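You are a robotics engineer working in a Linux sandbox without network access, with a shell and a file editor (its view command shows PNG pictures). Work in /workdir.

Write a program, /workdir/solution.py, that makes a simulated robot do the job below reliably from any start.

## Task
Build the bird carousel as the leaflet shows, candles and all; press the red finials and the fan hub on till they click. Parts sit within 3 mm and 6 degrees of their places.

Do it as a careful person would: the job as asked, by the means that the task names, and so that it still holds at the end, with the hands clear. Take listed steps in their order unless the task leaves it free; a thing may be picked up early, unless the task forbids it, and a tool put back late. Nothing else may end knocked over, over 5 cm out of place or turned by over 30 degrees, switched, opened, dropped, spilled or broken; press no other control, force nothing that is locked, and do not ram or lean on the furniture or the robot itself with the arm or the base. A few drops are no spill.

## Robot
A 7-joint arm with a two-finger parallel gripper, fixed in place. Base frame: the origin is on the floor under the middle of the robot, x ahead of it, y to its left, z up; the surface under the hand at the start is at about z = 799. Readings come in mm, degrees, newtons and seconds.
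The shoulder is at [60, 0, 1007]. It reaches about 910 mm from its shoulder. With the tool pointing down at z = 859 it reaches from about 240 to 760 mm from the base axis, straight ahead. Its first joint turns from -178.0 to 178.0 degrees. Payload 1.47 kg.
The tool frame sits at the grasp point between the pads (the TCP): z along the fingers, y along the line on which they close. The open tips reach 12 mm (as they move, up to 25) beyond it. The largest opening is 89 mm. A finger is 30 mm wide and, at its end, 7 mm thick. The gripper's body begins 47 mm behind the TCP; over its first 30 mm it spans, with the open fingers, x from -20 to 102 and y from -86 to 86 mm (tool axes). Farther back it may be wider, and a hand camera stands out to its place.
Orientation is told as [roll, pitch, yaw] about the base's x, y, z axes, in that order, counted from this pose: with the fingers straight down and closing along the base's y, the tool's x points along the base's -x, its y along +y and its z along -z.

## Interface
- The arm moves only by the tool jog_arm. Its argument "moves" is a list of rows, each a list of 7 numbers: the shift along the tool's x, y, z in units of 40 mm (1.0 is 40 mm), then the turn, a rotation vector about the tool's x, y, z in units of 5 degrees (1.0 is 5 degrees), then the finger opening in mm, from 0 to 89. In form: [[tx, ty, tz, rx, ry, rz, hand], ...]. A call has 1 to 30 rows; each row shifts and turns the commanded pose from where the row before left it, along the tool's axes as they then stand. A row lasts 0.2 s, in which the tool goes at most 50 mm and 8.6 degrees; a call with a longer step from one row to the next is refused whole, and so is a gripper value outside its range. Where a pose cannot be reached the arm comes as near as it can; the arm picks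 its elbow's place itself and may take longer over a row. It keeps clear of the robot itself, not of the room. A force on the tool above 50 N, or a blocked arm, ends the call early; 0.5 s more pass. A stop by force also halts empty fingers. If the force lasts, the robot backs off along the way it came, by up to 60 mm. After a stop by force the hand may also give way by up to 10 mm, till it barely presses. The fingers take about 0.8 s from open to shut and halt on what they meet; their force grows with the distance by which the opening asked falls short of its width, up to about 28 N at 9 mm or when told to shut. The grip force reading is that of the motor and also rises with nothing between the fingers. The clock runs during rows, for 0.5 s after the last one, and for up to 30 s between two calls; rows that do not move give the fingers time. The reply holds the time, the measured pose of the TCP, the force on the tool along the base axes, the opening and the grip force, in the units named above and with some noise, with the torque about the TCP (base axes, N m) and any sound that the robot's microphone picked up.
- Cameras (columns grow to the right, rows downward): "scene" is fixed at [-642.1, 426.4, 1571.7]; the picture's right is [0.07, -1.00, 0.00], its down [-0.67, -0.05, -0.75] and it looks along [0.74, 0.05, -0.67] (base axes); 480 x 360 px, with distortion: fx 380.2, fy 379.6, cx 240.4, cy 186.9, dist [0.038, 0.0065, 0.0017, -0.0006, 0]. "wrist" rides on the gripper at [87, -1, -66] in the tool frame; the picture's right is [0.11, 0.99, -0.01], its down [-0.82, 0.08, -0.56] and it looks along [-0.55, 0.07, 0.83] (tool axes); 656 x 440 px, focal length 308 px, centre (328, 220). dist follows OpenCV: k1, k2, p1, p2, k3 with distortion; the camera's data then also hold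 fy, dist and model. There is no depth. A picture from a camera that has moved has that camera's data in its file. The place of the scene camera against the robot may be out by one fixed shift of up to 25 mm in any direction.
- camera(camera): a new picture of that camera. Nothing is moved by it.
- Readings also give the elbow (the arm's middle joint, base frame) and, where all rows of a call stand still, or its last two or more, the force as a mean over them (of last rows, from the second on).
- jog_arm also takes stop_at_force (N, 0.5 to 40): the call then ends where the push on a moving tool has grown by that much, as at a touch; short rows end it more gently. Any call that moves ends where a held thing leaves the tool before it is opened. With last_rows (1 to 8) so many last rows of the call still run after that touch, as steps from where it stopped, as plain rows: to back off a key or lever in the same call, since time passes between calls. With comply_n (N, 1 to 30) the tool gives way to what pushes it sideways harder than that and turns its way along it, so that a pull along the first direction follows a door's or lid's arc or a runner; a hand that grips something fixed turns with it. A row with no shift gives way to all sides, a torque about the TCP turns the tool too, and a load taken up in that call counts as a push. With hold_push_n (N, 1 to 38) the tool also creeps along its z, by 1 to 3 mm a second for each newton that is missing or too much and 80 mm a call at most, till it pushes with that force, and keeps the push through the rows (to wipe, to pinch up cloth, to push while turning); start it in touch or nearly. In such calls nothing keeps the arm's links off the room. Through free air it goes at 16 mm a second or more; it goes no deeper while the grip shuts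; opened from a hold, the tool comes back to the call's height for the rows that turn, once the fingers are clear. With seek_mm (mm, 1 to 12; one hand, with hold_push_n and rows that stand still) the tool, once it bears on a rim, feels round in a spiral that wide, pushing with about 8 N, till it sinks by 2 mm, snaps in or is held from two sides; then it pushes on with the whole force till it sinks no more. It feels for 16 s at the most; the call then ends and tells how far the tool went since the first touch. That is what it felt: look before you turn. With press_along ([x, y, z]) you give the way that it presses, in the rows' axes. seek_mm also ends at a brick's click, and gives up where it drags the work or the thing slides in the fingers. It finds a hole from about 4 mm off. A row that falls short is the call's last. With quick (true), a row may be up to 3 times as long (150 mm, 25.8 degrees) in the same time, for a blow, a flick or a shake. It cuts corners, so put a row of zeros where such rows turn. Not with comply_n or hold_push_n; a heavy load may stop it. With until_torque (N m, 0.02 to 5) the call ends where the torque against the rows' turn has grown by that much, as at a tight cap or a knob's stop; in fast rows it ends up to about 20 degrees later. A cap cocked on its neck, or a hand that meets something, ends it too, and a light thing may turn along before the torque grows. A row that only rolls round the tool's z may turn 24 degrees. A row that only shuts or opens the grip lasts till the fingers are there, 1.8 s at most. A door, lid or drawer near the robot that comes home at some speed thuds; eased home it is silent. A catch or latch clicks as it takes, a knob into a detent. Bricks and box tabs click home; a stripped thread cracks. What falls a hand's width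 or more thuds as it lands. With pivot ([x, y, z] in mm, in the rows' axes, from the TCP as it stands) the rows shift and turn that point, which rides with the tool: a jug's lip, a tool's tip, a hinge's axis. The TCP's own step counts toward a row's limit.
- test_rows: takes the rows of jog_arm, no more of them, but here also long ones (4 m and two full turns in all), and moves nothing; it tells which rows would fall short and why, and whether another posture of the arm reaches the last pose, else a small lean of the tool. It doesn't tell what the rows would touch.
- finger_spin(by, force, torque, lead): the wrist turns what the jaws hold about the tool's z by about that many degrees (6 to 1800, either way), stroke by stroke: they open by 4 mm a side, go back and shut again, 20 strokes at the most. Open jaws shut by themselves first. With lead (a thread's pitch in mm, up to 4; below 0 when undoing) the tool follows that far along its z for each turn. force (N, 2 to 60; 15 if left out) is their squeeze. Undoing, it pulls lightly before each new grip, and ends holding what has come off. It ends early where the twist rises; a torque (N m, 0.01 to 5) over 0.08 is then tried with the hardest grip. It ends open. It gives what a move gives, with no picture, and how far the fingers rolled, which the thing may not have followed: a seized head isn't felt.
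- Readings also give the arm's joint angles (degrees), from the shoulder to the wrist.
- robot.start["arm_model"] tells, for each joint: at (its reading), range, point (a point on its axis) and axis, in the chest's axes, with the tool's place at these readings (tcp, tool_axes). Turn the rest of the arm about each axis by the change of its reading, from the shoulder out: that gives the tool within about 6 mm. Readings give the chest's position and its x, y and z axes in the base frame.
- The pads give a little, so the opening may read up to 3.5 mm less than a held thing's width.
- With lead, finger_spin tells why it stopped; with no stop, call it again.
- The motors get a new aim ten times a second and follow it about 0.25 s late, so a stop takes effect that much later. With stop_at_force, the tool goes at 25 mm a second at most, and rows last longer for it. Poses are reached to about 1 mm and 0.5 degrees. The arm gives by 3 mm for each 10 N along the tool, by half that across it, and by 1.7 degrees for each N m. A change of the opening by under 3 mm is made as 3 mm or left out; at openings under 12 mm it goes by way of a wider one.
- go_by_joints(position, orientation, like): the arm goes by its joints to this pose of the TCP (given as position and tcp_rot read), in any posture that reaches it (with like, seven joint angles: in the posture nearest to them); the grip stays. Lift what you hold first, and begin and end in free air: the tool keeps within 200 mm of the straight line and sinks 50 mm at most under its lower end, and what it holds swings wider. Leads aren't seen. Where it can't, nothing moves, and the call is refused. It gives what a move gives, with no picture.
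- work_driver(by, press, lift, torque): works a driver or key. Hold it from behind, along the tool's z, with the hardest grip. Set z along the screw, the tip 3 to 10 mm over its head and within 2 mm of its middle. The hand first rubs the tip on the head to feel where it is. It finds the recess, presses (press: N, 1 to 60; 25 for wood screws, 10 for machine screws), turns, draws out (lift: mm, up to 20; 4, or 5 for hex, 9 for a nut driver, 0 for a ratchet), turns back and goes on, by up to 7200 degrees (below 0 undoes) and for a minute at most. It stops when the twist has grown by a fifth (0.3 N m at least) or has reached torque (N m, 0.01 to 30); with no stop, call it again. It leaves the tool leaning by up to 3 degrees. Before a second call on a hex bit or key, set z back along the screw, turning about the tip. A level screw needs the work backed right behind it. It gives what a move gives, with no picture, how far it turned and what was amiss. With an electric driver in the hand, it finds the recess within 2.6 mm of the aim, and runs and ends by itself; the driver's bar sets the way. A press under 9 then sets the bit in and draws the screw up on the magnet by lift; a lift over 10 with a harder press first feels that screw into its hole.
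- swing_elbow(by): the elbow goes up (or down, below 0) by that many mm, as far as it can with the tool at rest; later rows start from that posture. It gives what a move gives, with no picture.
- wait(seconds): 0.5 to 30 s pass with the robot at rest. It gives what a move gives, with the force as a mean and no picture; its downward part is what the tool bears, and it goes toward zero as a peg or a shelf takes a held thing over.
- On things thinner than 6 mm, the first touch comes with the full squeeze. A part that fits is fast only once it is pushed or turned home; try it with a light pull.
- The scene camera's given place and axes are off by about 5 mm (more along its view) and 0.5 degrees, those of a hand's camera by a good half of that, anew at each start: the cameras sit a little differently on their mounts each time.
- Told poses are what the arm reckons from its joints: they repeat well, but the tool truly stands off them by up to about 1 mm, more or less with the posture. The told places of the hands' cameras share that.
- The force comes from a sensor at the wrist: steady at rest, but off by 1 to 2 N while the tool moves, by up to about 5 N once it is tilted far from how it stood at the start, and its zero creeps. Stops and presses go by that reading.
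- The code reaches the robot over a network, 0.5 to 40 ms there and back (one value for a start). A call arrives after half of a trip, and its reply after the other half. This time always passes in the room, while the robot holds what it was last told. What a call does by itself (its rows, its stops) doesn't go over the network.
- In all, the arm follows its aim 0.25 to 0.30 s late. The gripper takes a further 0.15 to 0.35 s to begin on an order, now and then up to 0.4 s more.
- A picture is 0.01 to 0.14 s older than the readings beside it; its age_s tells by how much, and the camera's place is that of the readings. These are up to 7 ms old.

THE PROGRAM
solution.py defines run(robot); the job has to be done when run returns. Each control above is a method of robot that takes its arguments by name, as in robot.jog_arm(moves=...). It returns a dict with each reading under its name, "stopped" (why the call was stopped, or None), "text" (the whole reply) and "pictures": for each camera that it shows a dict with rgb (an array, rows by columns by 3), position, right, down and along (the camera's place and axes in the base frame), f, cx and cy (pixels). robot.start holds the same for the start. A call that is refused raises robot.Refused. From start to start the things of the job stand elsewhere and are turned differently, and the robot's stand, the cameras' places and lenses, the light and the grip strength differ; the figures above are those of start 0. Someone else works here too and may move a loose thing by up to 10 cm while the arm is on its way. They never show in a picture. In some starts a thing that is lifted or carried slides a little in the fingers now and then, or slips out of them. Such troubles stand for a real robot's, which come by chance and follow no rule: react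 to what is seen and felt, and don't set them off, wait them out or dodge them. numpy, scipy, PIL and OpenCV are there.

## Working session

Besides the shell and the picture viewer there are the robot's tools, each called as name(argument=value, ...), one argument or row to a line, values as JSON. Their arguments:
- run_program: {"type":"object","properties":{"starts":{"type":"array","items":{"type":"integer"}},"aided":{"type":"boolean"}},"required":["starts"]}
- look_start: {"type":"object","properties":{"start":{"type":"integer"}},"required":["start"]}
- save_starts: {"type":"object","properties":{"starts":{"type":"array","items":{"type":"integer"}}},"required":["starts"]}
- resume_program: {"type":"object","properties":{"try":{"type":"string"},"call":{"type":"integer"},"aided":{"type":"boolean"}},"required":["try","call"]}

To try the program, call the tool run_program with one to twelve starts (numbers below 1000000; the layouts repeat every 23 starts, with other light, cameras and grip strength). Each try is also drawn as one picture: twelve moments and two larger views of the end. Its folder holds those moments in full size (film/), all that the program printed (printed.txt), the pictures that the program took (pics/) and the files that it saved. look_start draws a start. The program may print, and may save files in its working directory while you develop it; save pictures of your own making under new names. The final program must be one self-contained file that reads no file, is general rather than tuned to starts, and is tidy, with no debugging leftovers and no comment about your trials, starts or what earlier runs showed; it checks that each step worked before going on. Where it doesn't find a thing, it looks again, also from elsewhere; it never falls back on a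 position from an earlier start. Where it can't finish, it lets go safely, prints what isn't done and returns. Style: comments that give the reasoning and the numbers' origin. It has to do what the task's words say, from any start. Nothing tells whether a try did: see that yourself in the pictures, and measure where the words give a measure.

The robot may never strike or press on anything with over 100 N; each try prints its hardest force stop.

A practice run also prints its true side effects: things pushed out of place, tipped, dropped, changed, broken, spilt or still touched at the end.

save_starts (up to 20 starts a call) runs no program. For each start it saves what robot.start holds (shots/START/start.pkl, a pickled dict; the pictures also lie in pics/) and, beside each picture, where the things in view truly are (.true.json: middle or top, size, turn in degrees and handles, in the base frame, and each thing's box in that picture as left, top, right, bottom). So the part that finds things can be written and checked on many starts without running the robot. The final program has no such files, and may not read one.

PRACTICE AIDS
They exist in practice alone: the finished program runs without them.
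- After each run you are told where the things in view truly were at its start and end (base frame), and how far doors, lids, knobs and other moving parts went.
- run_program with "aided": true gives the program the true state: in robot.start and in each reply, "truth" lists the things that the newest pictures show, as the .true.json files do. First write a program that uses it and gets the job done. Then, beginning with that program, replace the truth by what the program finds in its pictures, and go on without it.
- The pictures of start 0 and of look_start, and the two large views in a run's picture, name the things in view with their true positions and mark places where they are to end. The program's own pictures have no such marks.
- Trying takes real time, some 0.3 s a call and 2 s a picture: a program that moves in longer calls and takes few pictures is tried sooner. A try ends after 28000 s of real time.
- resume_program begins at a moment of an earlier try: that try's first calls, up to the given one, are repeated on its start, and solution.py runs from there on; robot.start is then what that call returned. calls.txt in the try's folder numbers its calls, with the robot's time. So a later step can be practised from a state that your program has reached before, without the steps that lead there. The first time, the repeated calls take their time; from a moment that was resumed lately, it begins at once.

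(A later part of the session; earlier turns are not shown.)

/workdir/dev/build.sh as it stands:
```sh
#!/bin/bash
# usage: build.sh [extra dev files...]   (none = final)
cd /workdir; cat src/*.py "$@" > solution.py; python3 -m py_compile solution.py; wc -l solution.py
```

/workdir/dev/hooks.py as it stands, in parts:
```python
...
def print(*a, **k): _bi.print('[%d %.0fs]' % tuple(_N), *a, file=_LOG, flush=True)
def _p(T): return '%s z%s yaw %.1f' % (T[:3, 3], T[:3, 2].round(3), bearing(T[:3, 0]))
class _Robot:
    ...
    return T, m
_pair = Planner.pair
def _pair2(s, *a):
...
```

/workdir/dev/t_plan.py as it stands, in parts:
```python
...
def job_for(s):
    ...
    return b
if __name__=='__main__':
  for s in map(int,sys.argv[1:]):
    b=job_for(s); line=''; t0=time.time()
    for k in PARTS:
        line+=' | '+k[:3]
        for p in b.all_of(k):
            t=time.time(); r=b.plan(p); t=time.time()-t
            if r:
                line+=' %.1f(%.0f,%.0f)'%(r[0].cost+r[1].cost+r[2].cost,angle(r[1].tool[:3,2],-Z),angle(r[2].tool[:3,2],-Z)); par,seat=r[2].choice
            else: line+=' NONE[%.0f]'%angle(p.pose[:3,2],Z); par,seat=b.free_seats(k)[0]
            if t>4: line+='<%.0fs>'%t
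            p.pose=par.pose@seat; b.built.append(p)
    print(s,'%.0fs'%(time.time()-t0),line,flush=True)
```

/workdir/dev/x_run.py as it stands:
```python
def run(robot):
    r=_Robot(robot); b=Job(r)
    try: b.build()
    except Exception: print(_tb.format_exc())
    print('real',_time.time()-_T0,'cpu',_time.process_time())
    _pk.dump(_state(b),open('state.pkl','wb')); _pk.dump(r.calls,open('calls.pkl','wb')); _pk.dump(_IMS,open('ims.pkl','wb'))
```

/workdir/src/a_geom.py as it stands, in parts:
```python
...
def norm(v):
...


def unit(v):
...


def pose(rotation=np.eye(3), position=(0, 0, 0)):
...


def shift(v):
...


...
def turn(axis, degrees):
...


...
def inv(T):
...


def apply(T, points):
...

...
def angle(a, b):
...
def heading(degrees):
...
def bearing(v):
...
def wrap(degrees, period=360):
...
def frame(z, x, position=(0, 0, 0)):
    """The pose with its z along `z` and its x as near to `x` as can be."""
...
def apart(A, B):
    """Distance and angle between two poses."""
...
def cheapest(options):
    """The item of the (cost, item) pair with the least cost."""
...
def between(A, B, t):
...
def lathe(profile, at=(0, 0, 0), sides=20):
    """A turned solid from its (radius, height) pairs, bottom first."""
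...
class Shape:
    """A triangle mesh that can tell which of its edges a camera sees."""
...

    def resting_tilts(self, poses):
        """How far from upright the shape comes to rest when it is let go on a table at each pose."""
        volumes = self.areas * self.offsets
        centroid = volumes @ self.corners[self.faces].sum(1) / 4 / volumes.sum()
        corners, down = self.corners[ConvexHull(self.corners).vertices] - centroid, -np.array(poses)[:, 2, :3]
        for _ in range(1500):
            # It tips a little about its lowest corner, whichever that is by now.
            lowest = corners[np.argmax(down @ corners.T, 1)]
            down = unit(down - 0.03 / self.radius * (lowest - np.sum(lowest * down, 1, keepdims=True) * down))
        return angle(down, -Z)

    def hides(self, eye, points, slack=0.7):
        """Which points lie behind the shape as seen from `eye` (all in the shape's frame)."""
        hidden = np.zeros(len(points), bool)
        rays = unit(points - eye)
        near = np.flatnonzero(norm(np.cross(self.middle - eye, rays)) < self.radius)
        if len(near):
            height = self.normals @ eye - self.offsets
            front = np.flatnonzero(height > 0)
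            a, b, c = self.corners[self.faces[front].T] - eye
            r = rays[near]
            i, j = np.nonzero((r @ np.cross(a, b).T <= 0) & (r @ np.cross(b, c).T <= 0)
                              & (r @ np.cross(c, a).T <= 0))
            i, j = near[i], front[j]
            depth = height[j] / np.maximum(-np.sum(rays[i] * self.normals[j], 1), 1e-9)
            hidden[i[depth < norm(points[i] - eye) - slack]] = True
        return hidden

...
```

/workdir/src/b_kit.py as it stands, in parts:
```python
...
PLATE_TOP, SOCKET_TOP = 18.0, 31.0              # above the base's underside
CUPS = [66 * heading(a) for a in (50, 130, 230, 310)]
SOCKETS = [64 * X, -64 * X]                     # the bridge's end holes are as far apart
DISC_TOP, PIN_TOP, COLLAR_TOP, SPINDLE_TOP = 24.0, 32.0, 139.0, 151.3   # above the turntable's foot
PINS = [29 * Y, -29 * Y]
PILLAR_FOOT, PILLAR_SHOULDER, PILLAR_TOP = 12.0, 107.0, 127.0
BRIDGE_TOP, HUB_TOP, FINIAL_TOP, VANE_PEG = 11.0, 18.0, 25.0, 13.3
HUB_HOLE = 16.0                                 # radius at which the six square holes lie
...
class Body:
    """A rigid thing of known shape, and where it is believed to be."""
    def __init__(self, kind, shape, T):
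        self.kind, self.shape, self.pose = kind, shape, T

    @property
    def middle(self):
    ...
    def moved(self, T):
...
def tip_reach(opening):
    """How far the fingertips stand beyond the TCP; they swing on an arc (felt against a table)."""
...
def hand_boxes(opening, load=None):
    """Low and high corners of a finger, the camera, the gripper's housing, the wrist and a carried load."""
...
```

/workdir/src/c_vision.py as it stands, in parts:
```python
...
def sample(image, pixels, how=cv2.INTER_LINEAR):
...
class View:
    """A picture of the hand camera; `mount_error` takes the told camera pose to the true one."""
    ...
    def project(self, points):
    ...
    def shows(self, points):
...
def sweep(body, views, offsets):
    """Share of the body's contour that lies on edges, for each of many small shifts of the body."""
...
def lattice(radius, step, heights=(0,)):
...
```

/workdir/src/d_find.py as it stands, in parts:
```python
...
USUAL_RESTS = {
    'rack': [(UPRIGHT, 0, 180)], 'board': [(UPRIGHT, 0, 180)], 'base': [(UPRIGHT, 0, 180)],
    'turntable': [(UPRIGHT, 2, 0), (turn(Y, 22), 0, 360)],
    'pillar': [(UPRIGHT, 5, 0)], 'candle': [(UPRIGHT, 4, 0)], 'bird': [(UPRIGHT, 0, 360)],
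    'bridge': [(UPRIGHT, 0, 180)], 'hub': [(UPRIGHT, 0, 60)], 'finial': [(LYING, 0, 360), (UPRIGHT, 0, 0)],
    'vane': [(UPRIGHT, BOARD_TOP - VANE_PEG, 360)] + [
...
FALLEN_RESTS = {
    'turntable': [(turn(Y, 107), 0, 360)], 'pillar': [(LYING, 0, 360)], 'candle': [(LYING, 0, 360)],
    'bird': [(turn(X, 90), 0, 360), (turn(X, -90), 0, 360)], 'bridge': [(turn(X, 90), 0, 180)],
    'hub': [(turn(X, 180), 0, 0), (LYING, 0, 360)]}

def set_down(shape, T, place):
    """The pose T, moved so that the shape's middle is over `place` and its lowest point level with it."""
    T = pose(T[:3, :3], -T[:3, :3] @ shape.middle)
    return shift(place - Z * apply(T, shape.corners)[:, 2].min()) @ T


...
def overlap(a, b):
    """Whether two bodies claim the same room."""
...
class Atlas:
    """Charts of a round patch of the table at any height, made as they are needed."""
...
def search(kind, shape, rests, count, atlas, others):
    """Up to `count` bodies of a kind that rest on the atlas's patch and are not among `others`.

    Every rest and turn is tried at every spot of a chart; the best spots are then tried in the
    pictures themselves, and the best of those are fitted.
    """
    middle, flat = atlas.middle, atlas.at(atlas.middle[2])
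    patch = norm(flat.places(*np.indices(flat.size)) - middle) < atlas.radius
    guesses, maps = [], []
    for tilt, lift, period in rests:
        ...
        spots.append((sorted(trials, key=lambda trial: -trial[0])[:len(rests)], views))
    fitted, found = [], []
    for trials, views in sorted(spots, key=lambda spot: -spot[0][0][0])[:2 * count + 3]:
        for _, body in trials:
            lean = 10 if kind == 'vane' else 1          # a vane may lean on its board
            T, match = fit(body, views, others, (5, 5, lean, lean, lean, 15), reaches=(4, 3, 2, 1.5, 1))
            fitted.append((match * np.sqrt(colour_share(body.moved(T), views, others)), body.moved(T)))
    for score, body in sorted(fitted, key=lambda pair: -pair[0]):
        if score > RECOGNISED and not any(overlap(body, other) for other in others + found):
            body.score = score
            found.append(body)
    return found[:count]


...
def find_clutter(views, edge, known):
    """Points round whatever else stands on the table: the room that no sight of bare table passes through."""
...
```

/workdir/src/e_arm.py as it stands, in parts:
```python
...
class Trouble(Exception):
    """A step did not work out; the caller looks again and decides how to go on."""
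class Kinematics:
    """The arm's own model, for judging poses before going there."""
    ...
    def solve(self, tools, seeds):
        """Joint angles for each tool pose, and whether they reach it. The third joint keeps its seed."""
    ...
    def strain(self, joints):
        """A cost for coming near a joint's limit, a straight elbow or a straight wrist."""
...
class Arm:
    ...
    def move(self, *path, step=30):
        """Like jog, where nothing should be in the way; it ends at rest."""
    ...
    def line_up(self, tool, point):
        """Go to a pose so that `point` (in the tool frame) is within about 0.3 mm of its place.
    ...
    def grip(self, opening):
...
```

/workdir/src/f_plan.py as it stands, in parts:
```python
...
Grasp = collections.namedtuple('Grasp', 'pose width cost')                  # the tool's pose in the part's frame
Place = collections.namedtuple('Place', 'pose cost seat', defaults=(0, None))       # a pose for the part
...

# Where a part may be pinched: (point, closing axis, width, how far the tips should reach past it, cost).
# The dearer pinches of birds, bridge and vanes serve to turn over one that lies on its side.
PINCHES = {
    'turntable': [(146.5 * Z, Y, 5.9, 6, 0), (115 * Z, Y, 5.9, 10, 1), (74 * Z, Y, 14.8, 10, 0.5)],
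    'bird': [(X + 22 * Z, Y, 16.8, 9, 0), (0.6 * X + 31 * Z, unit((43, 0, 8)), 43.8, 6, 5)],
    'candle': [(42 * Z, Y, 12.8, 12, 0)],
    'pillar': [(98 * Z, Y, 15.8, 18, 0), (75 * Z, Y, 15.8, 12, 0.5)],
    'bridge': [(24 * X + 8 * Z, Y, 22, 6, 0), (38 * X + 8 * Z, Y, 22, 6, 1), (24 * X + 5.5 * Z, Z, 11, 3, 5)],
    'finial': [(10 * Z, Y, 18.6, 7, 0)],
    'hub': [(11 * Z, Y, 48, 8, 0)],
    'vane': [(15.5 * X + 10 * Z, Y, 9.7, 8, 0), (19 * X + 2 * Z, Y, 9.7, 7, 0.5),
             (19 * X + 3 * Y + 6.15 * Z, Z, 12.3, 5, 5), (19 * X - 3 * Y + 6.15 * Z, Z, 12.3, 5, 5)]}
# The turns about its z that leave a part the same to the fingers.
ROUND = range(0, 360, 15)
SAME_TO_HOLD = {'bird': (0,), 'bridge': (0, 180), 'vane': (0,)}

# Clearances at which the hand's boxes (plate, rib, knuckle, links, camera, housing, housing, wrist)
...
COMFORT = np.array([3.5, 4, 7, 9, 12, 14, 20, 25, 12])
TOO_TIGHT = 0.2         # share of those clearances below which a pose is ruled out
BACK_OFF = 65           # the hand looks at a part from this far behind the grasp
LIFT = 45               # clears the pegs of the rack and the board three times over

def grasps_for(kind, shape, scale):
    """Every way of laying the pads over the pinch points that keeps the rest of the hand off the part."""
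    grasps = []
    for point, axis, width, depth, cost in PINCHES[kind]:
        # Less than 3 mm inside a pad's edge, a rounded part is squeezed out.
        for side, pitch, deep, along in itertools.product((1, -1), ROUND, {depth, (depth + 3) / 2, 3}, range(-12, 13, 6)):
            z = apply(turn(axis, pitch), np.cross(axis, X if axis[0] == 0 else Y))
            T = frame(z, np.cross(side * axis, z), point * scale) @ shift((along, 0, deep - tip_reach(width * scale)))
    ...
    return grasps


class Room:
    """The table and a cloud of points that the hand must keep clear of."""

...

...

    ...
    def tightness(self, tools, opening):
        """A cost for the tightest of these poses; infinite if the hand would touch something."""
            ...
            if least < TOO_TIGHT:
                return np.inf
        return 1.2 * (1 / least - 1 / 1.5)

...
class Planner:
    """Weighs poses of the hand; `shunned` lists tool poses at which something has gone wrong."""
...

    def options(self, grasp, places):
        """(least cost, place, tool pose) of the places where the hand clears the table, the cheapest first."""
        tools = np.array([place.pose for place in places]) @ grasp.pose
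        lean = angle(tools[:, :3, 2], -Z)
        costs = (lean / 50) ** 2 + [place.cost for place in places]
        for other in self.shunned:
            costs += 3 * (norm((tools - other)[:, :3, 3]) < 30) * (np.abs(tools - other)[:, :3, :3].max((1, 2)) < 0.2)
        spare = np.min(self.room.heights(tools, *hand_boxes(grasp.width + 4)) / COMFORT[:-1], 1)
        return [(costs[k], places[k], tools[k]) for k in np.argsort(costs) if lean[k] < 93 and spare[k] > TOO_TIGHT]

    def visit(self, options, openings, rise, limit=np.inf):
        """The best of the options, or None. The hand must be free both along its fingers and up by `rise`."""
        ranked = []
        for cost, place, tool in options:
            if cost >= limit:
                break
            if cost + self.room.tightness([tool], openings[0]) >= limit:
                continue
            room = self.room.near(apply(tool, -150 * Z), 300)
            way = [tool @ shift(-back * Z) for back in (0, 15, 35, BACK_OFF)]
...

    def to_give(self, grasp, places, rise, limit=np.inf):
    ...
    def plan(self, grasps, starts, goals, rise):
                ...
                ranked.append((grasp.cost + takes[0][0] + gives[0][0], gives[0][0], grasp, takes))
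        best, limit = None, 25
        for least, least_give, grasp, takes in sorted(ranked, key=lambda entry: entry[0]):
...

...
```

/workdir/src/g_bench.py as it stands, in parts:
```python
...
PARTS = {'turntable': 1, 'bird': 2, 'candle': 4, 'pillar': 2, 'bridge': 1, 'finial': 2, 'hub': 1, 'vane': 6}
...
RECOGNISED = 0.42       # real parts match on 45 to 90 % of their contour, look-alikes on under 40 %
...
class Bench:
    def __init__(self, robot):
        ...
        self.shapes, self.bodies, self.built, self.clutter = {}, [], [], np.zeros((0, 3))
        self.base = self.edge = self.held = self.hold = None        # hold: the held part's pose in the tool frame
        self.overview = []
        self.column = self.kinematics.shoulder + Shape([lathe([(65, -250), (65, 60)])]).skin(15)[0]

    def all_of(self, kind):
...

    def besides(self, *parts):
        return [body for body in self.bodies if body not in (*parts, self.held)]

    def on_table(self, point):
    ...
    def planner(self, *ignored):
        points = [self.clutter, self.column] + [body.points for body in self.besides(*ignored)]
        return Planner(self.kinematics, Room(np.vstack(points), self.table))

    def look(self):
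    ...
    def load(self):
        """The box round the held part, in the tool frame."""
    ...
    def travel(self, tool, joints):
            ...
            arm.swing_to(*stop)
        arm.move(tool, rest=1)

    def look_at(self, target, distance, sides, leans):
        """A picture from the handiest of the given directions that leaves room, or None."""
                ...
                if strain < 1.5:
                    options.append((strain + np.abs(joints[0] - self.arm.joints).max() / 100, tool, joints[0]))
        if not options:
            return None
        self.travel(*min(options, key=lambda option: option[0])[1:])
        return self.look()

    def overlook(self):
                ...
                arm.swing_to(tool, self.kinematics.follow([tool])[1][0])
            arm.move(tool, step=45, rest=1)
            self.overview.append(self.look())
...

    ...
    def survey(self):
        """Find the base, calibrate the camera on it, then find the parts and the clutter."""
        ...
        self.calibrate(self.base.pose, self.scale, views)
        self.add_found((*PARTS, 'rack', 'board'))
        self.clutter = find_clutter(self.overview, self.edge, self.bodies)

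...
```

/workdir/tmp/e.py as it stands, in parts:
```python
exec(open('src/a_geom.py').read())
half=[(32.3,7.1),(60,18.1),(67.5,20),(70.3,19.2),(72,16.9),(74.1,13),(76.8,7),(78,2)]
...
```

```bash
cd /workdir && python3 - <<'EOF'
def sub(p,a,b,n=1):
    s=open(p).read(); assert s.count(a)>=1,(p,a); open(p,'w').write(s.replace(a,b))
def cut(p,a,b,new):
    s=open(p).read(); i=s.index(a); j=s.index(b,i) if b else len(s); open(p,'w').write(s[:i]+new+s[j:])
open('dev/ed.py','w').write('''def sub(p,a,b):
    p='/workdir/'+p; s=open(p).read(); assert s.count(a)>=1,(p,a); open(p,'w').write(s.replace(a,b))
def cut(p,a,b,new):
    p='/workdir/'+p; s=open(p).read(); i=s.index(a); j=s.index(b,i) if b else len(s); open(p,'w').write(s[:i]+new+s[j:])
''')
cut('src/a_geom.py','    def resting_tilts','    def hides(self, eye, points, slack','''    def topple(self, downs):
        """Let go on a table with each of these directions down: (direction down at rest, mm of fall)."""
        volumes = self.areas * self.offsets
        centroid = volumes @ self.corners[self.faces].sum(1) / 4 / volumes.sum()
        corners = self.corners[ConvexHull(self.corners).vertices] - centroid
        heights = np.max(downs @ corners.T, 1)
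        for _ in range(1500):
            # It tips a little about its lowest corner, whichever that is by now.
            lowest = corners[np.argmax(downs @ corners.T, 1)]
            downs = unit(downs - 0.03 / self.radius * (lowest - np.sum(lowest * downs, 1, keepdims=True) * downs))
        return downs, heights - np.max(downs @ corners.T, 1)

''')
f='src/f_plan.py'
cut(f,'# Where a part may be pinched','# The turns about its z','''# Where a part may be pinched: (point, closing axis, width, how far the tips should reach past it, cost).
PINCHES = {
    'turntable': [(146.5 * Z, Y, 5.9, 6, 0), (115 * Z, Y, 5.9, 10, 1), (74 * Z, Y, 14.8, 10, 0.5)],
    'bird': [(X + 22 * Z, Y, 16.8, 9, 0)],
    'candle': [(42 * Z, Y, 12.8, 12, 0)],
    'pillar': [(98 * Z, Y, 15.8, 18, 0), (75 * Z, Y, 15.8, 12, 0.5)],
    'bridge': [(24 * X + 8 * Z, Y, 22, 6, 0), (38 * X + 8 * Z, Y, 22, 6, 1)],
    'finial': [(10 * Z, Y, 18.6, 7, 0)],
    'hub': [(11 * Z, Y, 48, 8, 0)],
    'vane': [(15.5 * X + 10 * Z, Y, 9.7, 8, 0)]}
# Further pinches, good only for turning a part over: beak to tail, top to underside, or by the peg.
TURNING_PINCHES = {
    'bird': [(0.6 * X + 31 * Z, unit((43, 0, 8)), 43.8, 6, 1)],
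    'bridge': [(5.5 * Z + y * Y, Z, 11, 6, 1) for y in (-7, 7)],
    'vane': [(-10 * Z, X, 5.6, 6, 0)] + [(20 * X + y * Y + 6.15 * Z, Z, 12.3, 5, 1) for y in (-3, 3)]}
''')
sub(f,'''def grasps_for(kind, shape, scale):''','''def grasps_for(shape, pinches, scale):''')
sub(f,'in PINCHES[kind]:','in pinches:')
sub(f,'''class Room:''','''def squeeze(spare):
    """The cost of having only this share of the comfortable clearances."""
    return np.where(spare > TOO_TIGHT, 1.2 / np.clip(spare, TOO_TIGHT, 1.5) - 0.8, np.inf)


class Room:''')
sub(f,'''                return np.inf
        return 1.2 * (1 / least - 1 / 1.5)''','''                break
        return squeeze(least)''')
cut(f,'    def options(self, grasp','            room = self.room.near','''    def options(self, grasp, places):
        """The hundred cheapest (cost with the table's nearness, cost without, place, tool pose)."""
        tools = np.array([place.pose for place in places]) @ grasp.pose
        lean = angle(tools[:, :3, 2], -Z)
        costs = np.where(lean < 93, (lean / 50) ** 2, np.inf) + [place.cost for place in places]
        for other in self.shunned:
            costs += 3 * (norm((tools - other)[:, :3, 3]) < 30) * (np.abs(tools - other)[:, :3, :3].max((1, 2)) < 0.2)
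        least = costs + squeeze(np.min(self.room.heights(tools, *hand_boxes(grasp.width + 4)) / COMFORT[:-1], 1))
        return [(least[k], costs[k], places[k], tools[k]) for k in np.argsort(least)[:100] if least[k] < np.inf]

    def visit(self, options, openings, rise, limit=np.inf):
        """The best of the options, or None. The hand must be free both along its fingers and up by `rise`."""
        ranked = []
        for least, cost, place, tool in options:
            if least >= limit:
                break
            if cost + self.room.tightness([tool], openings[0]) >= limit:
                continue
''')
sub(f,'best, limit = None, 25','best, limit = None, 40')

d='src/d_find.py'
sub(d,'''    """Up to `count` bodies of a kind that rest on the atlas's patch and are not among `others`.''','''    """The `count` likeliest (score, body) of a kind that rest on the atlas's patch, apart from `others`.''')
cut(d,'        if score > RECOGNISED and not any','    return found[:count]','''        if not any(overlap(body, other) for other in others + [other for _, other in found]):
            found.append((score, body))
''')
g='src/g_bench.py'
sub(g,"        self.overview = []\n","        self.overview, self.shunned = [], []\n")
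sub(g,"Room(np.vstack(points), self.table))","Room(np.vstack(points), self.table), self.shunned)")
sub(g,"arm.move(tool, rest=1)","arm.move(tool)")
sub(g,"arm.move(tool, step=45, rest=1)","arm.move(tool, step=45)")
sub(g,'''max() / 100, tool, joints[0]))''','''max() / 100, (tool, joints[0])))''')
sub(g,'''        self.travel(*min(options, key=lambda option: option[0])[1:])
        return self.look()
''','''        self.travel(*cheapest(options))
        return self.look()

    def come_to(self, tool, joints):
        """Go to a pose by way of one beside it; the two pictures together tell depth."""
        room, options = self.planner().room, []
        for offset in ((0, 70, -25), (0, -70, -25), (0, 80, -70), (0, -80, -70), (-60, 0, -50), (0, 0, -50)):
            beside = tool @ shift(offset)
            (solved,), (reached,) = self.kinematics.solve([beside], joints)
            spare = min(room.spare(between(tool, beside, t), self.arm.opening, self.load()) for t in (0.3, 0.6, 1))
            if reached and spare > 0.8 and np.abs(solved - joints).max() < 50:
                options.append((self.kinematics.strain(solved) + len(options) / 4 - beside[2, 3] / 200, (beside, solved)))
        if not options:
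            self.travel(tool, joints)
            return [self.look()]
        self.travel(*cheapest(options))
        first = self.look()
        self.arm.move(tool)
        return [first, self.look()]
''')
cut(g,"        self.add_found((*PARTS, 'rack', 'board'))",None,'''        self.find_loose()

    def add_found(self, kinds):
        whole = self.atlas()
        for kind in kinds:
            # Planks and furniture look much like the boards, so these are sought round what stands in them.
            lead = {'pillar': ('candle',), 'rack': ('candle', 'pillar'), 'board': ('vane',)}.get(kind, ())
            places = [body.pose[:3, 3] for name in lead for body in self.loose(name) if body.pose[2, 2] > 0.99]
            atlas = Atlas(self.overview, self.on_table(np.mean(places, 0)), 110) if places else whole
            missing = PARTS.get(kind, 1) - len(self.all_of(kind))
            if missing:
                found = search(kind, self.shapes[kind], USUAL_RESTS[kind], missing, atlas, self.bodies)
                self.bodies += [body for score, body in found if score > RECOGNISED]

    def find_loose(self):
        """Find all that is not built in yet afresh, in the overview."""
        self.bodies = list(self.built)
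        self.add_found((*PARTS, 'rack', 'board'))
        self.clutter = find_clutter(self.overview, self.edge, self.bodies)

    def find_near(self, kind, place, radius):
        """Look down on a patch from three sides for a part that lies there in any way; add it if it is there."""
        place = self.on_table(place)
        views = [self.look_at(place + 60 * heading(side), 210 + radius / 2, range(0, 360, 30), (33, 10))
                 for side in (0, 120, 240)]
        atlas = Atlas([view for view in views if view] or self.overview, place, radius)
        for score, body in search(kind, self.shapes[kind], all_rests(kind), 1, atlas, self.bodies):
            if score > RECOGNISED:
                self.bodies.append(body)
                self.clutter = self.clutter[cKDTree(body.points).query(self.clutter)[0] > 20]
                return body
        return None

    def refit(self, body, views, lean, rise=0.3):
        """Correct a body's pose from close-ups, if it is still there; `lean` and `rise` are its freedom."""
        yaw = 0 if body.kind in ('candle', 'pillar', 'finial') and body.pose[2, 2] > 0.9 else 8
        T, match = fit(body, views, self.besides(body), (4, 4, rise, lean, lean, yaw), reaches=(8, 5, 3, 2, 1.3, 1, 1))
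        if match > RECOGNISED:
            self.carry(body, T)
        return match > RECOGNISED

    def carry(self, body, T):
        """Move a body to pose T, and all that is built on it along with it."""
        for other in self.built:
            if other.parent is body:
                self.carry(other, T @ inv(body.pose) @ other.pose)
        body.pose = T

    def find_pins(self, turntable, views):
        """Turn the turntable's pose so that its pins lie on the two opposite spots that differ most from the disc."""
        circle = apply(turntable.pose, [apply(turn(Z, a), PINS[0] + (PIN_TOP - 4) * Z) * self.scale for a in range(360)])
        spindle = Body('spindle', Shape([lathe([(10, 0), (10, 90), (6, SPINDLE_TOP + 4)])], self.scale), turntable.pose)
        odd = np.zeros(360)
        for view in views:
            colours, clear = sample(view.lab, view.project(circle)[None])[0], view.shows(circle)
            for body in self.besides(turntable) + view.in_front + [spindle]:
                clear &= ~body.hides(view.eye, circle)
            clear = ndimage.minimum_filter(clear, 9, mode='wrap')
            odd += np.minimum(norm(colours - ndimage.median_filter(colours, (45, 1), mode='wrap')), 20) * clear
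        yaw = np.argmax(ndimage.gaussian_filter(odd[:180] + odd[180:], 3, mode='wrap'))
        turntable.pose = turntable.pose @ turn(Z, wrap(yaw, 180))

    def find_spin(self, turntable, views):
        """Follow the turntable, which spins at a touch, by the birds and vanes that ride on it."""
        riders = [body for body in self.built if body.kind in ('bird', 'vane')]
        if not riders:
            return self.find_pins(turntable, views)

        def match(yaw):
            motion = turntable.pose @ turn(Z, yaw) @ inv(turntable.pose)
            return np.mean([sweep(body.moved(motion @ body.pose), views, lattice(1.1, 1)).max() for body in riders])

        near = max(range(-12, 13, 2), key=match)
        far = max(range(-180, 180, 4), key=match)
        return self.carry(turntable, turntable.pose @ turn(Z, far if match(far) > match(near) + 0.1 else near))

    def refit_carousel(self, views):
        seen = self.refit(self.base, views, 0.05)
        for body in self.built:
            if body.kind == 'turntable':
                self.find_spin(body, views)
        return seen

    def refit_held(self, view):
        """See how the part sits in the fingers: it can slide and swivel only in the plane of the pads."""
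        part, pads = self.held.moved(view.tool @ self.first_hold), view.tool @ shift(15 * Z)
        view.in_front.pop()
        T, match = fit(part, [view], [], (0.4, 0.7, 0.3, 0.3, 1, 0.5), pads)
        slid, better = fit(part, [view], [], (5, 0.7, 5, 0.3, 15, 0.5), pads, (20, 14, 9, 6, 4, 3, 2, 1.3, 1, 1),
                           view.tool @ self.hold)
        if better > match + 0.06:
            T, match = slid, better
            self.first_hold = inv(view.tool) @ T
        self.hold = inv(view.tool) @ T
        view.in_front.append(self.held.moved(T))
        return match
''')
sub(g,'''        self.base = self.edge = self.held = self.hold = None        # hold: the held part's pose in the tool frame
''','''        self.base = self.edge = self.held = None
        self.hold = self.first_hold = None      # the held part's pose in the tool frame, now and when it was taken
''')
sub(g,'''    def besides(self''','''    def loose(self, kind):
        return [body for body in self.all_of(kind) if body not in self.built]

    def besides(self''')
sub('src/b_kit.py','''        self.kind, self.shape, self.pose = kind, shape, T
''','''        self.kind, self.shape, self.pose = kind, shape, T
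        self.parent = None      # the body that it has been built onto
''')
sub(d,'''def set_down(''','''def all_rests(kind):
    """The usual rests, and the ways a dropped part may lie on the table, a board or the base."""
    fallen = [rest for rest in USUAL_RESTS[kind] + FALLEN_RESTS.get(kind, []) if rest[1] == 0]
    return USUAL_RESTS[kind] + FALLEN_RESTS.get(kind, []) + [(tilt, PLATE_TOP, period) for tilt, _, period in fallen]


def set_down(''')
EOF
cat > src/h_job.py <<'EOF'


# ---------------------------------------------------------------------------------------------
# The job
# ---------------------------------------------------------------------------------------------

# For each kind: what it goes on, its places there, and how far it slides from the first touch to home.
BRIDGE_SEAT = SOCKET_TOP - PILLAR_FOOT + PILLAR_SHOULDER
SEATS = {
    'turntable': ('base', [shift(PLATE_TOP * Z)], SOCKET_TOP - PLATE_TOP),
    'bird': ('turntable', [shift(at + DISC_TOP * Z) @ turn(Z, bearing(at) + 90) for at in PINS], PIN_TOP - DISC_TOP),
    'candle': ('base', [shift(at + PLATE_TOP * Z) for at in CUPS], SOCKET_TOP - PLATE_TOP),
    'pillar': ('base', [shift(at + (SOCKET_TOP - PILLAR_FOOT) * Z) for at in SOCKETS], PILLAR_FOOT),
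    'bridge': ('base', [shift(BRIDGE_SEAT * Z)], PLATE_TOP + SPINDLE_TOP - BRIDGE_SEAT),
    'finial': ('pillar', [shift((PILLAR_SHOULDER + BRIDGE_TOP) * Z)], PILLAR_TOP - PILLAR_SHOULDER - BRIDGE_TOP),
    'hub': ('turntable', [shift(COLLAR_TOP * Z)], SPINDLE_TOP - COLLAR_TOP),
    'vane': ('hub', [turn(Z, 60 * k) @ shift((HUB_HOLE, 0, HUB_TOP)) for k in range(6)], VANE_PEG)}
CLICKING = ('finial', 'hub')
# Where to try for a hole that is not where it was seen: rings a peg's play apart.
FEELING = [0 * X] * 2 + [0.7 * heading(a) for a in range(0, 360, 60)] + [1.4 * heading(a) for a in range(0, 360, 30)]


class Job(Bench):
    # ----- Choosing

    def seats(self, kind, exact=True):
        """The places in the carousel that are still free for a kind, in every turn that will do."""
        on, seats, _ = SEATS[kind]
        taken = [body.pose[:3, 3] for body in self.built if body.kind == kind]
        places = []
        for parent, seat, yaw in itertools.product(self.built, seats, SAME_TO_HOLD.get(kind, ROUND)):
            seat = pose(seat[:3, :3], seat[:3, 3] * self.scale) @ turn(Z, yaw)
            if parent.kind == on and all(norm((parent.pose @ seat)[:3, 3] - point) > 8 for point in taken):
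                # Turntable and hub spin freely, but if the hand can, they go on as the leaflet draws them.
                unlike = exact and yaw % {'turntable': 180, 'hub': 60}.get(kind, 1) > 0
                places.append(Place(parent.pose @ seat, 5 * unlike, (parent, seat)))
        return places

    def entry(self, kind):
        return SEATS[kind][2] * self.scale

    def lay_bys(self, part):
        """Places on free table to let go of a part, the cheaper the more upright it will come to rest."""
        spots = self.on_table(self.kinematics.shoulder) + lattice(580, 20)
        spots = spots[(apply(inv(self.edge), spots)[:, 0] > 90) & np.any([view.shows(spots) for view in self.overview], 0)]
        free = cKDTree(self.planner(part).room.points[:, :2]).query(spots[:, :2])[0]
        downs = np.array([apply(turn(Z, yaw) @ turn(Y, tilt), Z) for tilt in range(0, 181, 8)
                          for yaw in np.linspace(0, 360, 1 + int(45 * heading(tilt)[1]), endpoint=False)])
        rests, falls = part.shape.topple(downs)
        tilts = angle(rests, -Z)
        # The fingers jog it as they open, so it is judged by the worst that a few degrees can do, too.
        worst = np.max(tilts * (angle(downs[:, None], downs) < 10), 1)
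        costs = (tilts + worst) / 10 + falls / 4
        return [Place(set_down(part.shape, turn(Z, yaw) @ inv(frame(-down, (1, 2, 3))), spots[free.argmax()]), cost)
                for down, cost in zip(downs, costs - costs.min()) if cost < 20 for yaw in range(0, 360, 45)]

    def plan(self, part):
        """A plan to bring the part to its place or, if it lies too awkwardly for that, to turn it over."""
        kind, planner = part.kind, self.planner(part)
        starts = [Place(part.pose @ turn(Z, yaw)) for yaw in SAME_TO_HOLD.get(kind, ROUND)]
        grasps = grasps_for(part.shape, PINCHES[kind], self.scale)
        return (planner.plan(grasps, starts, self.seats(kind, False), self.entry(kind) + 35)
                or planner.plan(grasps + grasps_for(part.shape, TURNING_PINCHES.get(kind, []), self.scale),
                                starts, self.lay_bys(part), LIFT))

    def choose(self, kind):
        """The part of a kind to take next and its plan."""
        def covered(part):
            points = part.points
            others = np.vstack([body.points for body in self.besides(part) if body.kind in PARTS])
            distance, k = cKDTree(points[:, :2]).query(others[:, :2])
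            return np.any((distance < 1) & (others[:, 2] > points[k, 2]))

        # What lies askew has few grasps, so it goes first, while the carousel still has the most room.
        options = []
        for part in sorted(self.loose(kind), key=lambda body: (covered(body), round(body.pose[2, 2], 1))):
            if kind == 'vane' and part.pose[2, 2] < 0.995:
                # From high up, a vane on its back can pass for one the right way up.
                self.bodies.remove(part)
                part = self.find_near(kind, part.middle, 30)
                if part is None:
                    raise Trouble('a vane is not where it was')
            plan = self.plan(part)
            if plan:
                options.append((plan.cost, (part, plan)))
                if plan.cost < 3 or part.pose[2, 2] < 0.995:
                    break
        if not options:
            raise Trouble(f'the hand cannot get at a {kind}')
        return cheapest(options)

    # ----- Handling

    def take(self, part, plan):
        arm, visit = self.arm, plan.take
        arm.opening, on_part = visit.opening, inv(part.pose) @ visit.stops[0]
        views = self.come_to(visit.stops[1], visit.joints[1])
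        lean = {'vane': 5, 'turntable': 3, 'pillar': 1, 'candle': 1}.get(part.kind, 0.2)
        if not self.refit(part, views, lean, 3 if part.kind == 'vane' else 0.3):
            raise Trouble(f'a {part.kind} is not where it was')
        tool = part.pose @ on_part
        if part.kind == 'turntable':
            self.find_pins(part, views)
        self.shunned.append(tool)
        if arm.jog(tool, step=5, stop_at_force=6):
            raise Trouble(f'the hand met something on its way to a {part.kind}')
        arm.grip(plan.grasp.width - 10)         # the full squeeze comes at 9 mm under the width
        print('took', part.kind, 'gap', arm.gap, 'width %.1f' % plan.grasp.width, 'off', (inv(tool) @ arm.tool)[:3, 3])
        if abs(arm.gap - plan.grasp.width) > 2.5:
            arm.grip(visit.opening)
            raise Trouble(f'the fingers did not close on a {part.kind} as they should')
        self.shunned.pop()
        # Closing, the pads centre the part between them, but do not move it along them.
        self.held = part
        self.hold = self.first_hold = shift((inv(arm.tool) @ tool)[:3, 3] * (1, 0, 1)) @ inv(tool) @ part.pose
        arm.move(shift(LIFT * Z) @ arm.aim, step=8)
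        self.refit_held(self.look())

    def let_go(self, opening):
        arm, part = self.arm, self.held
        part.pose, self.held = arm.tool @ self.hold, None
        arm.grip(opening)
        arm.move(arm.aim @ shift(-BACK_OFF * Z), step=10)

    def visit_with_held(self, places, rise):
        return self.planner().to_give(Grasp(inv(self.hold), self.arm.gap, 0), places, rise)

    def set_aside(self):
        """Put the held part down on free table, and see how it has come to rest."""
        arm, part = self.arm, self.held
        visit = self.visit_with_held(self.lay_bys(part), LIFT)
        if visit is None:
            raise Trouble(f'there is no room to put a {part.kind} down')
        self.travel(visit.stops[2], visit.joints[2])
        arm.move(shift(8 * Z) @ visit.stops[0])
        arm.jog(visit.stops[0], step=1.2, stop_at_force=2)
        self.let_go(visit.opening)
        self.bodies.remove(part)
        if self.find_near(part.kind, part.middle, 60) is None:
            raise Trouble(f'a {part.kind} is not where it was put')

    def short_of(self, goal):
        """How far the held part still is above a pose."""
        return (self.arm.tool @ self.hold - goal)[2, 3]

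    def lower(self, aim, entry, beyond):
        """Feel the held part into its hole; it begins to enter `entry` mm above the pose that aim() sees."""
        arm, goal = self.arm, aim([])
        for attempt, offset in enumerate(FEELING):
            arm.line_up(shift(offset) @ goal @ shift((entry + 3) * Z) @ inv(self.hold),
                        apply(self.hold, self.held.shape.low[2] * Z))
            tip = lambda: apply(arm.tool @ self.hold, self.held.shape.low[2] * Z) - apply(goal, self.held.shape.low[2] * Z)
            e0 = tip()
            stopped = arm.jog(shift(-(self.short_of(goal) + beyond) * Z) @ arm.aim, step=1.2, stop_at_force=3)
            print('lower', self.held.kind, attempt, offset[:2], 'before', e0, 'after', tip(), 'entry %.1f' % entry, bool(stopped))
            self.check_held()
            if self.short_of(goal) < entry - 3:
                return goal
            arm.move(shift(round(entry + 3 - self.short_of(goal)) * Z) @ arm.aim)
            if attempt % 7 == 0:
                view = self.look()
                self.refit_held(view)
                goal = aim([view])
        raise Trouble(f'a {self.held.kind} did not find its hole')

    def check_held(self):
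        if self.held and self.arm.gap < self.arm.opening + 3:
            raise Trouble(f'a {self.held.kind} slipped out of the fingers')

    def push(self, forces, done):
        """Push down with each force in turn, until done() says so."""
        for force in forces:
            if done():
                break
            # Arm and pads give by about 0.5 mm a newton.
            stopped = self.arm.jog(shift(-(8 + force / 2) * Z) @ self.arm.aim, step=1.5, stop_at_force=force)
            print('push', force, bool(stopped), self.arm.tool[:3, 3], self.arm.clicks)
        return done()

    def give(self):
        """Put the held part into a free place of its kind. Returns False if this grasp does not allow it."""
        arm, part = self.arm, self.held
        entry = self.entry(part.kind)
        for _ in range(4):
            visit = self.visit_with_held(self.seats(part.kind), entry + 35)
            if visit is None:
                return False
            parent, seat = visit.place.seat
            views = self.come_to(visit.stops[2], visit.joints[2])
            self.refit_held(views[-1])
            self.refit_carousel(views)

            def aim(more):
                if not self.refit(parent, views + more, 0.05 if parent is self.base else 1):
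                    raise Trouble(f'the {parent.kind} is not where it was')
                return parent.pose @ seat

            if max(apart(aim([]) @ inv(self.hold), visit.stops[0])) < 5:
                break
        if part.kind == 'bridge':
            for body in self.all_of('turntable') + self.all_of('pillar'):
                self.refit(body, views, 1)
            tops = [apply(body.pose, PILLAR_TOP * self.scale * Z) for body in self.all_of('pillar')]
            tip = apply(self.all_of('turntable')[0].pose, (SPINDLE_TOP - 6) * self.scale * Z)
            goal = parent.pose @ seat
            print('bridge', tip - goal[:3, 3], np.mean(tops, 0) - goal[:3, 3], wrap(bearing(tops[0] - tops[1]) - bearing(goal[:3, 0]), 180), norm(tops[0] - tops[1]) / self.scale)
            self.lower(lambda more: shift((tip - goal[:3, 3]) * (1, 1, 0) + 24 * self.scale * Z) @ goal, entry - 24 * self.scale, 0)
            entry = 20 * self.scale
        clicks = arm.clicks
        goal = self.lower(aim, entry, 0 if part.kind in ('bird', 'vane') else 1)
        if part.kind in CLICKING:
            self.push((8, 15), lambda: arm.clicks > clicks)
        else:
            self.push((6, 12), lambda: self.short_of(goal) < 1.2)
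        print('short', self.short_of(goal))
        self.refit_held(self.look())
        self.let_go(visit.opening)
        part.pose, part.parent = goal, parent
        self.built.append(part)
        view = self.look()
        self.refit_carousel([view])
        self.refit(parent, [view], 0.05 if parent is self.base else 1)
        self.refit(part, [view], 2)
        if part.kind in CLICKING and arm.clicks == clicks:
            self.press(part)
        return True

    def press(self, part):
        """Press a part home with the shut fingertips, till it clicks."""
        arm, clicks = self.arm, self.arm.clicks
        tips = Grasp(frame(-Z, X, (part.shape.high[2] + tip_reach(0)) * Z), 0, 0)
        visit = self.planner(part).to_give(tips, [Place(part.pose @ turn(Z, yaw)) for yaw in ROUND], LIFT)
        arm.opening = 0
        views = self.come_to(visit.stops[2], visit.joints[2])
        self.refit(part, views, 2, 4)
        arm.move(shift(12 * Z) @ visit.stops[0])
        arm.jog(shift(-3 * Z) @ visit.stops[0], step=1.5, stop_at_force=3)
        print('press touch', (arm.tool - visit.stops[0])[:3, 3])
        self.push((20, 30, 40), lambda: arm.clicks > clicks)
        print('press end', (arm.tool - visit.stops[0])[:3, 3])
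        arm.move(visit.stops[2])
        self.refit(part, [self.look()], 2, 4)

    def build(self, snap):
        if self.base is None:
            self.survey()
        for kind, count in PARTS.items():
            while len(self.all_of(kind)) - len(self.loose(kind)) < count:
                snap(self)
                part, plan = self.choose(kind)
                self.take(part, plan)
                if not (plan.give.place.seat and self.give()):
                    self.set_aside()
EOF
python3 - <<'EOF'
exec(open('/workdir/dev/ed.py').read())
cut('dev/t_plan.py',"if __name__",None,'''if __name__=='__main__':
  kinds=os.environ.get('K','').split(',')
  for s in map(int,sys.argv[1:]):
    b=job_for(s); line=''; t0=time.time()
    for k in PARTS:
        if kinds==[''] or k in kinds: line+=' | '+k[:3]
        for p in sorted(b.all_of(k),key=lambda p:p.pose[2,2]):
            r=None
            if kinds==[''] or k in kinds:
                t=time.time(); r=b.plan(p); t=time.time()-t
                if p.pose[2,2]<.99 and k=='vane': line+=' r%.0f:'%np.degrees(np.arctan2(p.pose[2,1],p.pose[2,2]))
                if r: line+=' %.1f(%.1f;%.0f,%.0f)'%(r.cost,r.grasp.cost,angle(r.take.stops[0][:3,2],-Z),angle(r.give.stops[0][:3,2],-Z))
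                else: line+=' NONE'
                if r and not r.give.place.seat: T=r.give.place.pose; line+='ASIDE[w%.0f r%.0f p%.0f]'%(r.grasp.width/b.scale,np.degrees(np.arctan2(T[2,1],T[2,2])),-np.degrees(np.arcsin(T[2,0])))
                if t>4: line+='<%.0fs>'%t
            par,seat=r.give.place.seat if r and r.give.place.seat else b.seats(k)[0].seat
            p.pose=par.pose@seat; b.built.append(p)
    print(s,'%.0fs'%(time.time()-t0),line,flush=True)
''')
EOF
(timeout 500 python3 dev/t_plan.py 0 1 & timeout 500 python3 dev/t_plan.py 3 4; wait)
```

```text
3 31s  | tur 0.0(0.0;0,0) | bir 5.8(3.0;30,30) 3.7(1.8;30,30) | can 0.4(0.0;15,15) 0.4(0.0;15,15) 0.6(0.0;15,15) 0.2(0.0;15,15) | pil 0.1(0.0;0,0) 0.1(0.0;0,0) | bri 0.4(0.2;0,0) | fin 4.8(1.4;15,90)<7s> 4.4(1.4;33,75)<6s> | hub 0.1(0.0;0,0) | van r-35: 5.6(1.0;54,54)ASIDE[w12 r-34 p13] 0.4(0.3;2,0) 0.4(0.3;2,0) 1.6(0.0;1,0) 1.5(0.0;1,0) 1.5(0.0;0,0)
0 39s  | tur 0.1(0.0;0,0) | bir 4.9(3.0;30,30) 5.1(3.0;30,30) | can 0.5(0.0;15,15) 0.2(0.0;15,15) 0.4(0.0;15,15) 1.0(0.0;30,30) | pil 0.0(0.0;0,0) 0.1(0.0;0,0) | bri 1.0(0.2;1,0) | fin 4.9(1.7;33,75)<11s> 5.5(1.7;33,75)<8s> | hub 0.3(0.3;0,0) | van r-37: NONE r-25: 2.8(0.4;28,15) 3.1(0.3;1,0) 2.5(1.7;15,15) 2.7(1.7;15,15) 2.6(1.7;14,15)
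1 29s  | tur 0.0(0.0;0,0) | bir 3.6(1.8;30,30) 11.6(1.6;45,45) | can 0.4(0.0;15,15) 0.4(0.0;0,0) 0.3(0.0;15,15) 0.3(0.0;15,15) | pil 0.1(0.0;0,0) 0.1(0.0;0,0) | bri 0.3(0.0;0,0) | fin 5.3(0.4;15,90)<9s> 5.2(0.4;15,90)<5s> | hub 0.3(0.0;0,0) | van r-80: 3.1(1.0;13,50)ASIDE[w12 r-42 p15] r-35: 0.9(0.3;37,0) 1.3(0.3;3,0) 1.4(0.3;1,0) 1.4(0.0;0,0) 1.4(0.3;0,0)
4 42s  | tur 0.2(0.0;15,15) | bir 0.0(0.0;1,4)ASIDE[w17 r0 p4] 5.1(1.8;30,30) | can 0.2(0.0;15,15) 0.4(0.0;15,15) 0.4(0.0;15,15) 0.4(0.0;15,15) | pil 0.1(0.0;0,0) 0.3(0.0;0,0) | bri 0.4(0.2;1,0) | fin 5.9(0.4;0,90)<14s> 5.3(0.4;15,90)<7s> | hub 0.0(0.0;1,0) | van r170: 11.5(0.4;25,50)ASIDE[w6 r-117 p-14] r-36: NONE r-35: NONE r-26: 2.9(0.0;29,15) 1.3(0.3;2,0) 2.6(0.0;0,0)
```

```bash
cd /workdir && python3 - <<'EOF'
exec(open('/workdir/dev/ed.py').read())
cut('dev/hooks.py','_pair = Planner.pair',None,'''_plan = Planner.plan
def _plan2(s, *a):
    t = _time.process_time(); r = _plan(s, *a)
    if r: print('PLAN %.1fs' % (_time.process_time() - t), 'seat' if r.give.place.seat else 'ASIDE', 'grasp', _p(r.grasp.pose), 'w %.1f costs %.1f %.1f %.1f' % (r.grasp.width, r.grasp.cost, r.take.cost, r.give.cost), 'lean %.0f %.0f' % (angle(r.take.stops[0][:3, 2], -Z), angle(r.give.stops[0][:3, 2], -Z)), 'open %.0f' % (r.take.opening - r.grasp.width), r.take.joints[0].round(), r.give.joints[0].round())
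    else: print('PLAN none %.1fs' % (_time.process_time() - t))
    return r
Planner.plan = _plan2
_search = search
def search(kind, *a):
    t = _time.process_time(); r = _search(kind, *a)
    print('search', kind, 'r%d' % a[3].radius, '%.1fs' % (_time.process_time() - t), ['%.2f %s t%.0f' % (s, b.middle.round(), angle(b.pose[:3, 2], Z)) for s, b in r]); return r
def _freeze(b):
    ix = {id(x): i for i, x in enumerate(b.bodies)}
    d = {k: v for k, v in b.__dict__.items() if k not in ('arm', 'kinematics', 'shapes', 'bodies', 'built', 'base', 'held', 'overview')}
    return dict(d=d, arm={k: v for k, v in b.arm.__dict__.items() if k != 'robot'}, kin=b.kinematics.__dict__, n=list(_N),
                bodies=[(x.kind, x.pose, ix.get(id(x.parent))) for x in b.bodies], built=[ix[id(x)] for x in b.built], held=ix.get(id(b.held)))
_View_init = View.__init__
def _vi(s, *a): _View_init(s, *a); s._args = a[:3]
View.__init__ = _vi
_saved = [None]
def _snap(b):
    print('SNAP'); _pk.dump(_freeze(b), open('snap%d.pkl' % _N[0], 'wb'))
    if _saved[0] is not b.overview: _saved[0] = b.overview; _pk.dump([v._args for v in b.overview], open('overview%d.pkl' % _N[0], 'wb'))
def _thaw(folder, n, r):
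    import glob
    f = _pk.load(open('%s/snap%d.pkl' % (folder, n), 'rb'))
    b = Job.__new__(Job); b.__dict__.update(f['d']); b.arm = Arm.__new__(Arm); b.arm.__dict__.update(f['arm']); b.arm.robot = r
    b.kinematics = Kinematics.__new__(Kinematics); b.kinematics.__dict__.update(f['kin']); _N[:] = f['n']
    b.shapes = {k: Shape(v, b.scale) for k, v in SOLIDS.items()}; b.bodies = [Body(k, b.shapes[k], T) for k, T, _ in f['bodies']]
    for x, (_, _, p) in zip(b.bodies, f['bodies']): x.parent = None if p is None else b.bodies[p]
    b.built = [b.bodies[i] for i in f['built']]; b.base = b.built[0]; b.held = None if f['held'] is None else b.bodies[f['held']]
    ov = max(k for k in (int(g.split('overview')[-1][:-4]) for g in glob.glob(folder + '/overview*.pkl')) if k <= n)
    b.overview = [View(*a, b.mount_error) for a in _pk.load(open('%s/overview%d.pkl' % (folder, ov), 'rb'))]
    return b
''')
open('/workdir/dev/x_run.py','w').write('''def run(robot):
    r=_Robot(robot); b=_thaw(*RESUME,r) if RESUME else Job(r)
    try: b.build(_snap)
    except Exception: print(_tb.format_exc())
    print('real',_time.time()-_T0,'cpu',_time.process_time())
    _pk.dump(r.calls,open('calls.pkl','wb')); _pk.dump(_IMS,open('ims.pkl','wb')); _snap(b)
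''')
open('/workdir/dev/mk.sh','w').write('''#!/bin/bash
# mk.sh [try call]  -> dev build, optionally resuming from a snapshot
cd /workdir; if [ -n "$1" ]; then echo "RESUME=('/workdir/runs/$1',$2)"; else echo RESUME=None; fi > tmp/res.py
dev/build.sh dev/hooks.py tmp/res.py dev/x_run.py
''')
EOF
chmod +x dev/mk.sh; dev/mk.sh
```

```text
1763 solution.py
```

run_program(
  starts=[1,3],
  aided=true,
)

```text
start 1: the program ran to its end; ended at 533 s after 359 calls; force stops 0; side effects: the hand isn't clear of carousel finial0; picture: runs/015_start1/film.png
truly, at the start (base frame, mm): carousel turntable middle [671.0, 99.0, 889.0], turned 132.0 degrees; little blue bird middle [293.0, 238.0, 828.0], turned 157.0 degrees; little blue bird middle [620.0, 288.0, 828.0], turned 114.0 degrees; turned pillar middle [548.0, 263.0, 881.0], turned -9.0 degrees; turned pillar middle [589.0, 230.0, 881.0], turned 151.0 degrees; bridge bar middle [438.0, 103.0, 813.0], turned -43.0 degrees; fan vane middle [30.0, 494.0, 814.0], turned 96.0 degrees; fan vane middle [120.0, 564.0, 830.0], turned 149.0 degrees; fan vane middle [160.0, 631.0, 830.0], turned 149.0 degrees; fan vane middle [403.0, 482.0, 819.0], turned 121.0 degrees; fan vane middle [226.0, 502.0, 830.0], turned -31.0 degrees; fan vane middle [265.0, 569.0, 830.0], turned -31.0 degrees; little red candle middle [516.0, 223.0, 843.0], turned 126.0 degrees; little red candle middle [556.0, 190.0, 843.0], turned 75.0 degrees; little red candle middle [596.0, 157.0, 843.0], turned 47.0 degrees; little red candle middle [629.0, 197.0, 843.0], turned 16.0 degrees
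truly, at the end (base frame, mm): carousel turntable middle [328.0, 368.0, 909.0], turned -42.0 degrees; little blue bird middle [349.0, 392.0, 875.0], turned 136.0 degrees; little blue bird middle [307.0, 345.0, 875.0], turned -43.0 degrees; turned pillar middle [279.0, 417.0, 896.0], turned -54.0 degrees; turned pillar middle [377.0, 320.0, 897.0], turned -86.0 degrees; bridge bar middle [329.0, 368.0, 949.0], turned 136.0 degrees; fan vane middle [30.0, 494.0, 814.0], turned 96.0 degrees; fan vane middle [120.0, 564.0, 830.0], turned 149.0 degrees; fan vane middle [160.0, 631.0, 830.0], turned 149.0 degrees; fan vane middle [403.0, 482.0, 819.0], turned 121.0 degrees; fan vane middle [226.0, 502.0, 830.0], turned -31.0 degrees; fan vane middle [265.0, 569.0, 830.0], turned -31.0 degrees; little red candle middle [323.0, 298.0, 858.0], turned 172.0 degrees; little red candle middle [334.0, 440.0, 858.0], turned -101.0 degrees; little red candle middle [258.0, 362.0, 858.0], turned -43.0 degrees; little red candle middle [399.0, 376.0, 858.0], turned 41.0 degrees

start 3: the program ran to its end; ended at 517 s after 362 calls; force stops 0; side effects: carousel finial1 is still touched; picture: runs/015_start3/film.png
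truly, at the start (base frame, mm): carousel turntable middle [521.0, 258.0, 894.0], turned 28.0 degrees; little blue bird middle [391.0, 440.0, 828.0], turned 158.0 degrees; little blue bird middle [582.0, -1.0, 828.0], turned -20.0 degrees; turned pillar middle [601.0, 207.0, 881.0], turned 98.0 degrees; turned pillar middle [636.0, 169.0, 881.0], turned -34.0 degrees; bridge bar middle [424.0, 148.0, 813.0], turned -92.0 degrees; fan vane middle [229.0, 264.0, 814.0], turned -64.0 degrees; fan vane middle [140.0, 536.0, 830.0], turned 130.0 degrees; fan vane middle [200.0, 585.0, 830.0], turned 130.0 degrees; fan vane middle [158.0, 392.0, 830.0], turned -50.0 degrees; fan vane middle [218.0, 441.0, 830.0], turned -51.0 degrees; fan vane middle [278.0, 491.0, 830.0], turned -50.0 degrees; little red candle middle [563.0, 173.0, 842.0], turned 108.0 degrees; little red candle middle [598.0, 134.0, 842.0], turned 40.0 degrees; little red candle middle [632.0, 96.0, 842.0], turned 134.0 degrees; little red candle middle [671.0, 131.0, 842.0], turned 18.0 degrees
truly, at the end (base frame, mm): carousel turntable middle [342.0, 318.0, 909.0], turned 140.0 degrees; little blue bird middle [323.0, 293.0, 874.0], turned -42.0 degrees; turned pillar middle [291.0, 363.0, 896.0], turned -40.0 degrees; turned pillar middle [393.0, 271.0, 896.0], turned -5.0 degrees; bridge bar middle [343.0, 317.0, 949.0], turned -42.0 degrees; fan vane middle [229.0, 264.0, 814.0], turned -64.0 degrees; fan vane middle [140.0, 536.0, 830.0], turned 130.0 degrees; fan vane middle [200.0, 585.0, 830.0], turned 130.0 degrees; fan vane middle [158.0, 392.0, 830.0], turned -50.0 degrees; fan vane middle [218.0, 441.0, 830.0], turned -51.0 degrees; fan vane middle [278.0, 491.0, 830.0], turned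 -50.0 degrees; little red candle middle [345.0, 389.0, 858.0], turned 0.0 degrees; little red candle middle [340.0, 246.0, 858.0], turned -31.0 degrees; red finial middle [619.0, -81.0, 817.0], turned -4.0 degrees; red finial middle [292.0, 363.0, 1012.0], turned -176.0 degrees; fan hub middle [537.0, 94.0, 817.0], turned 51.0 degrees
```

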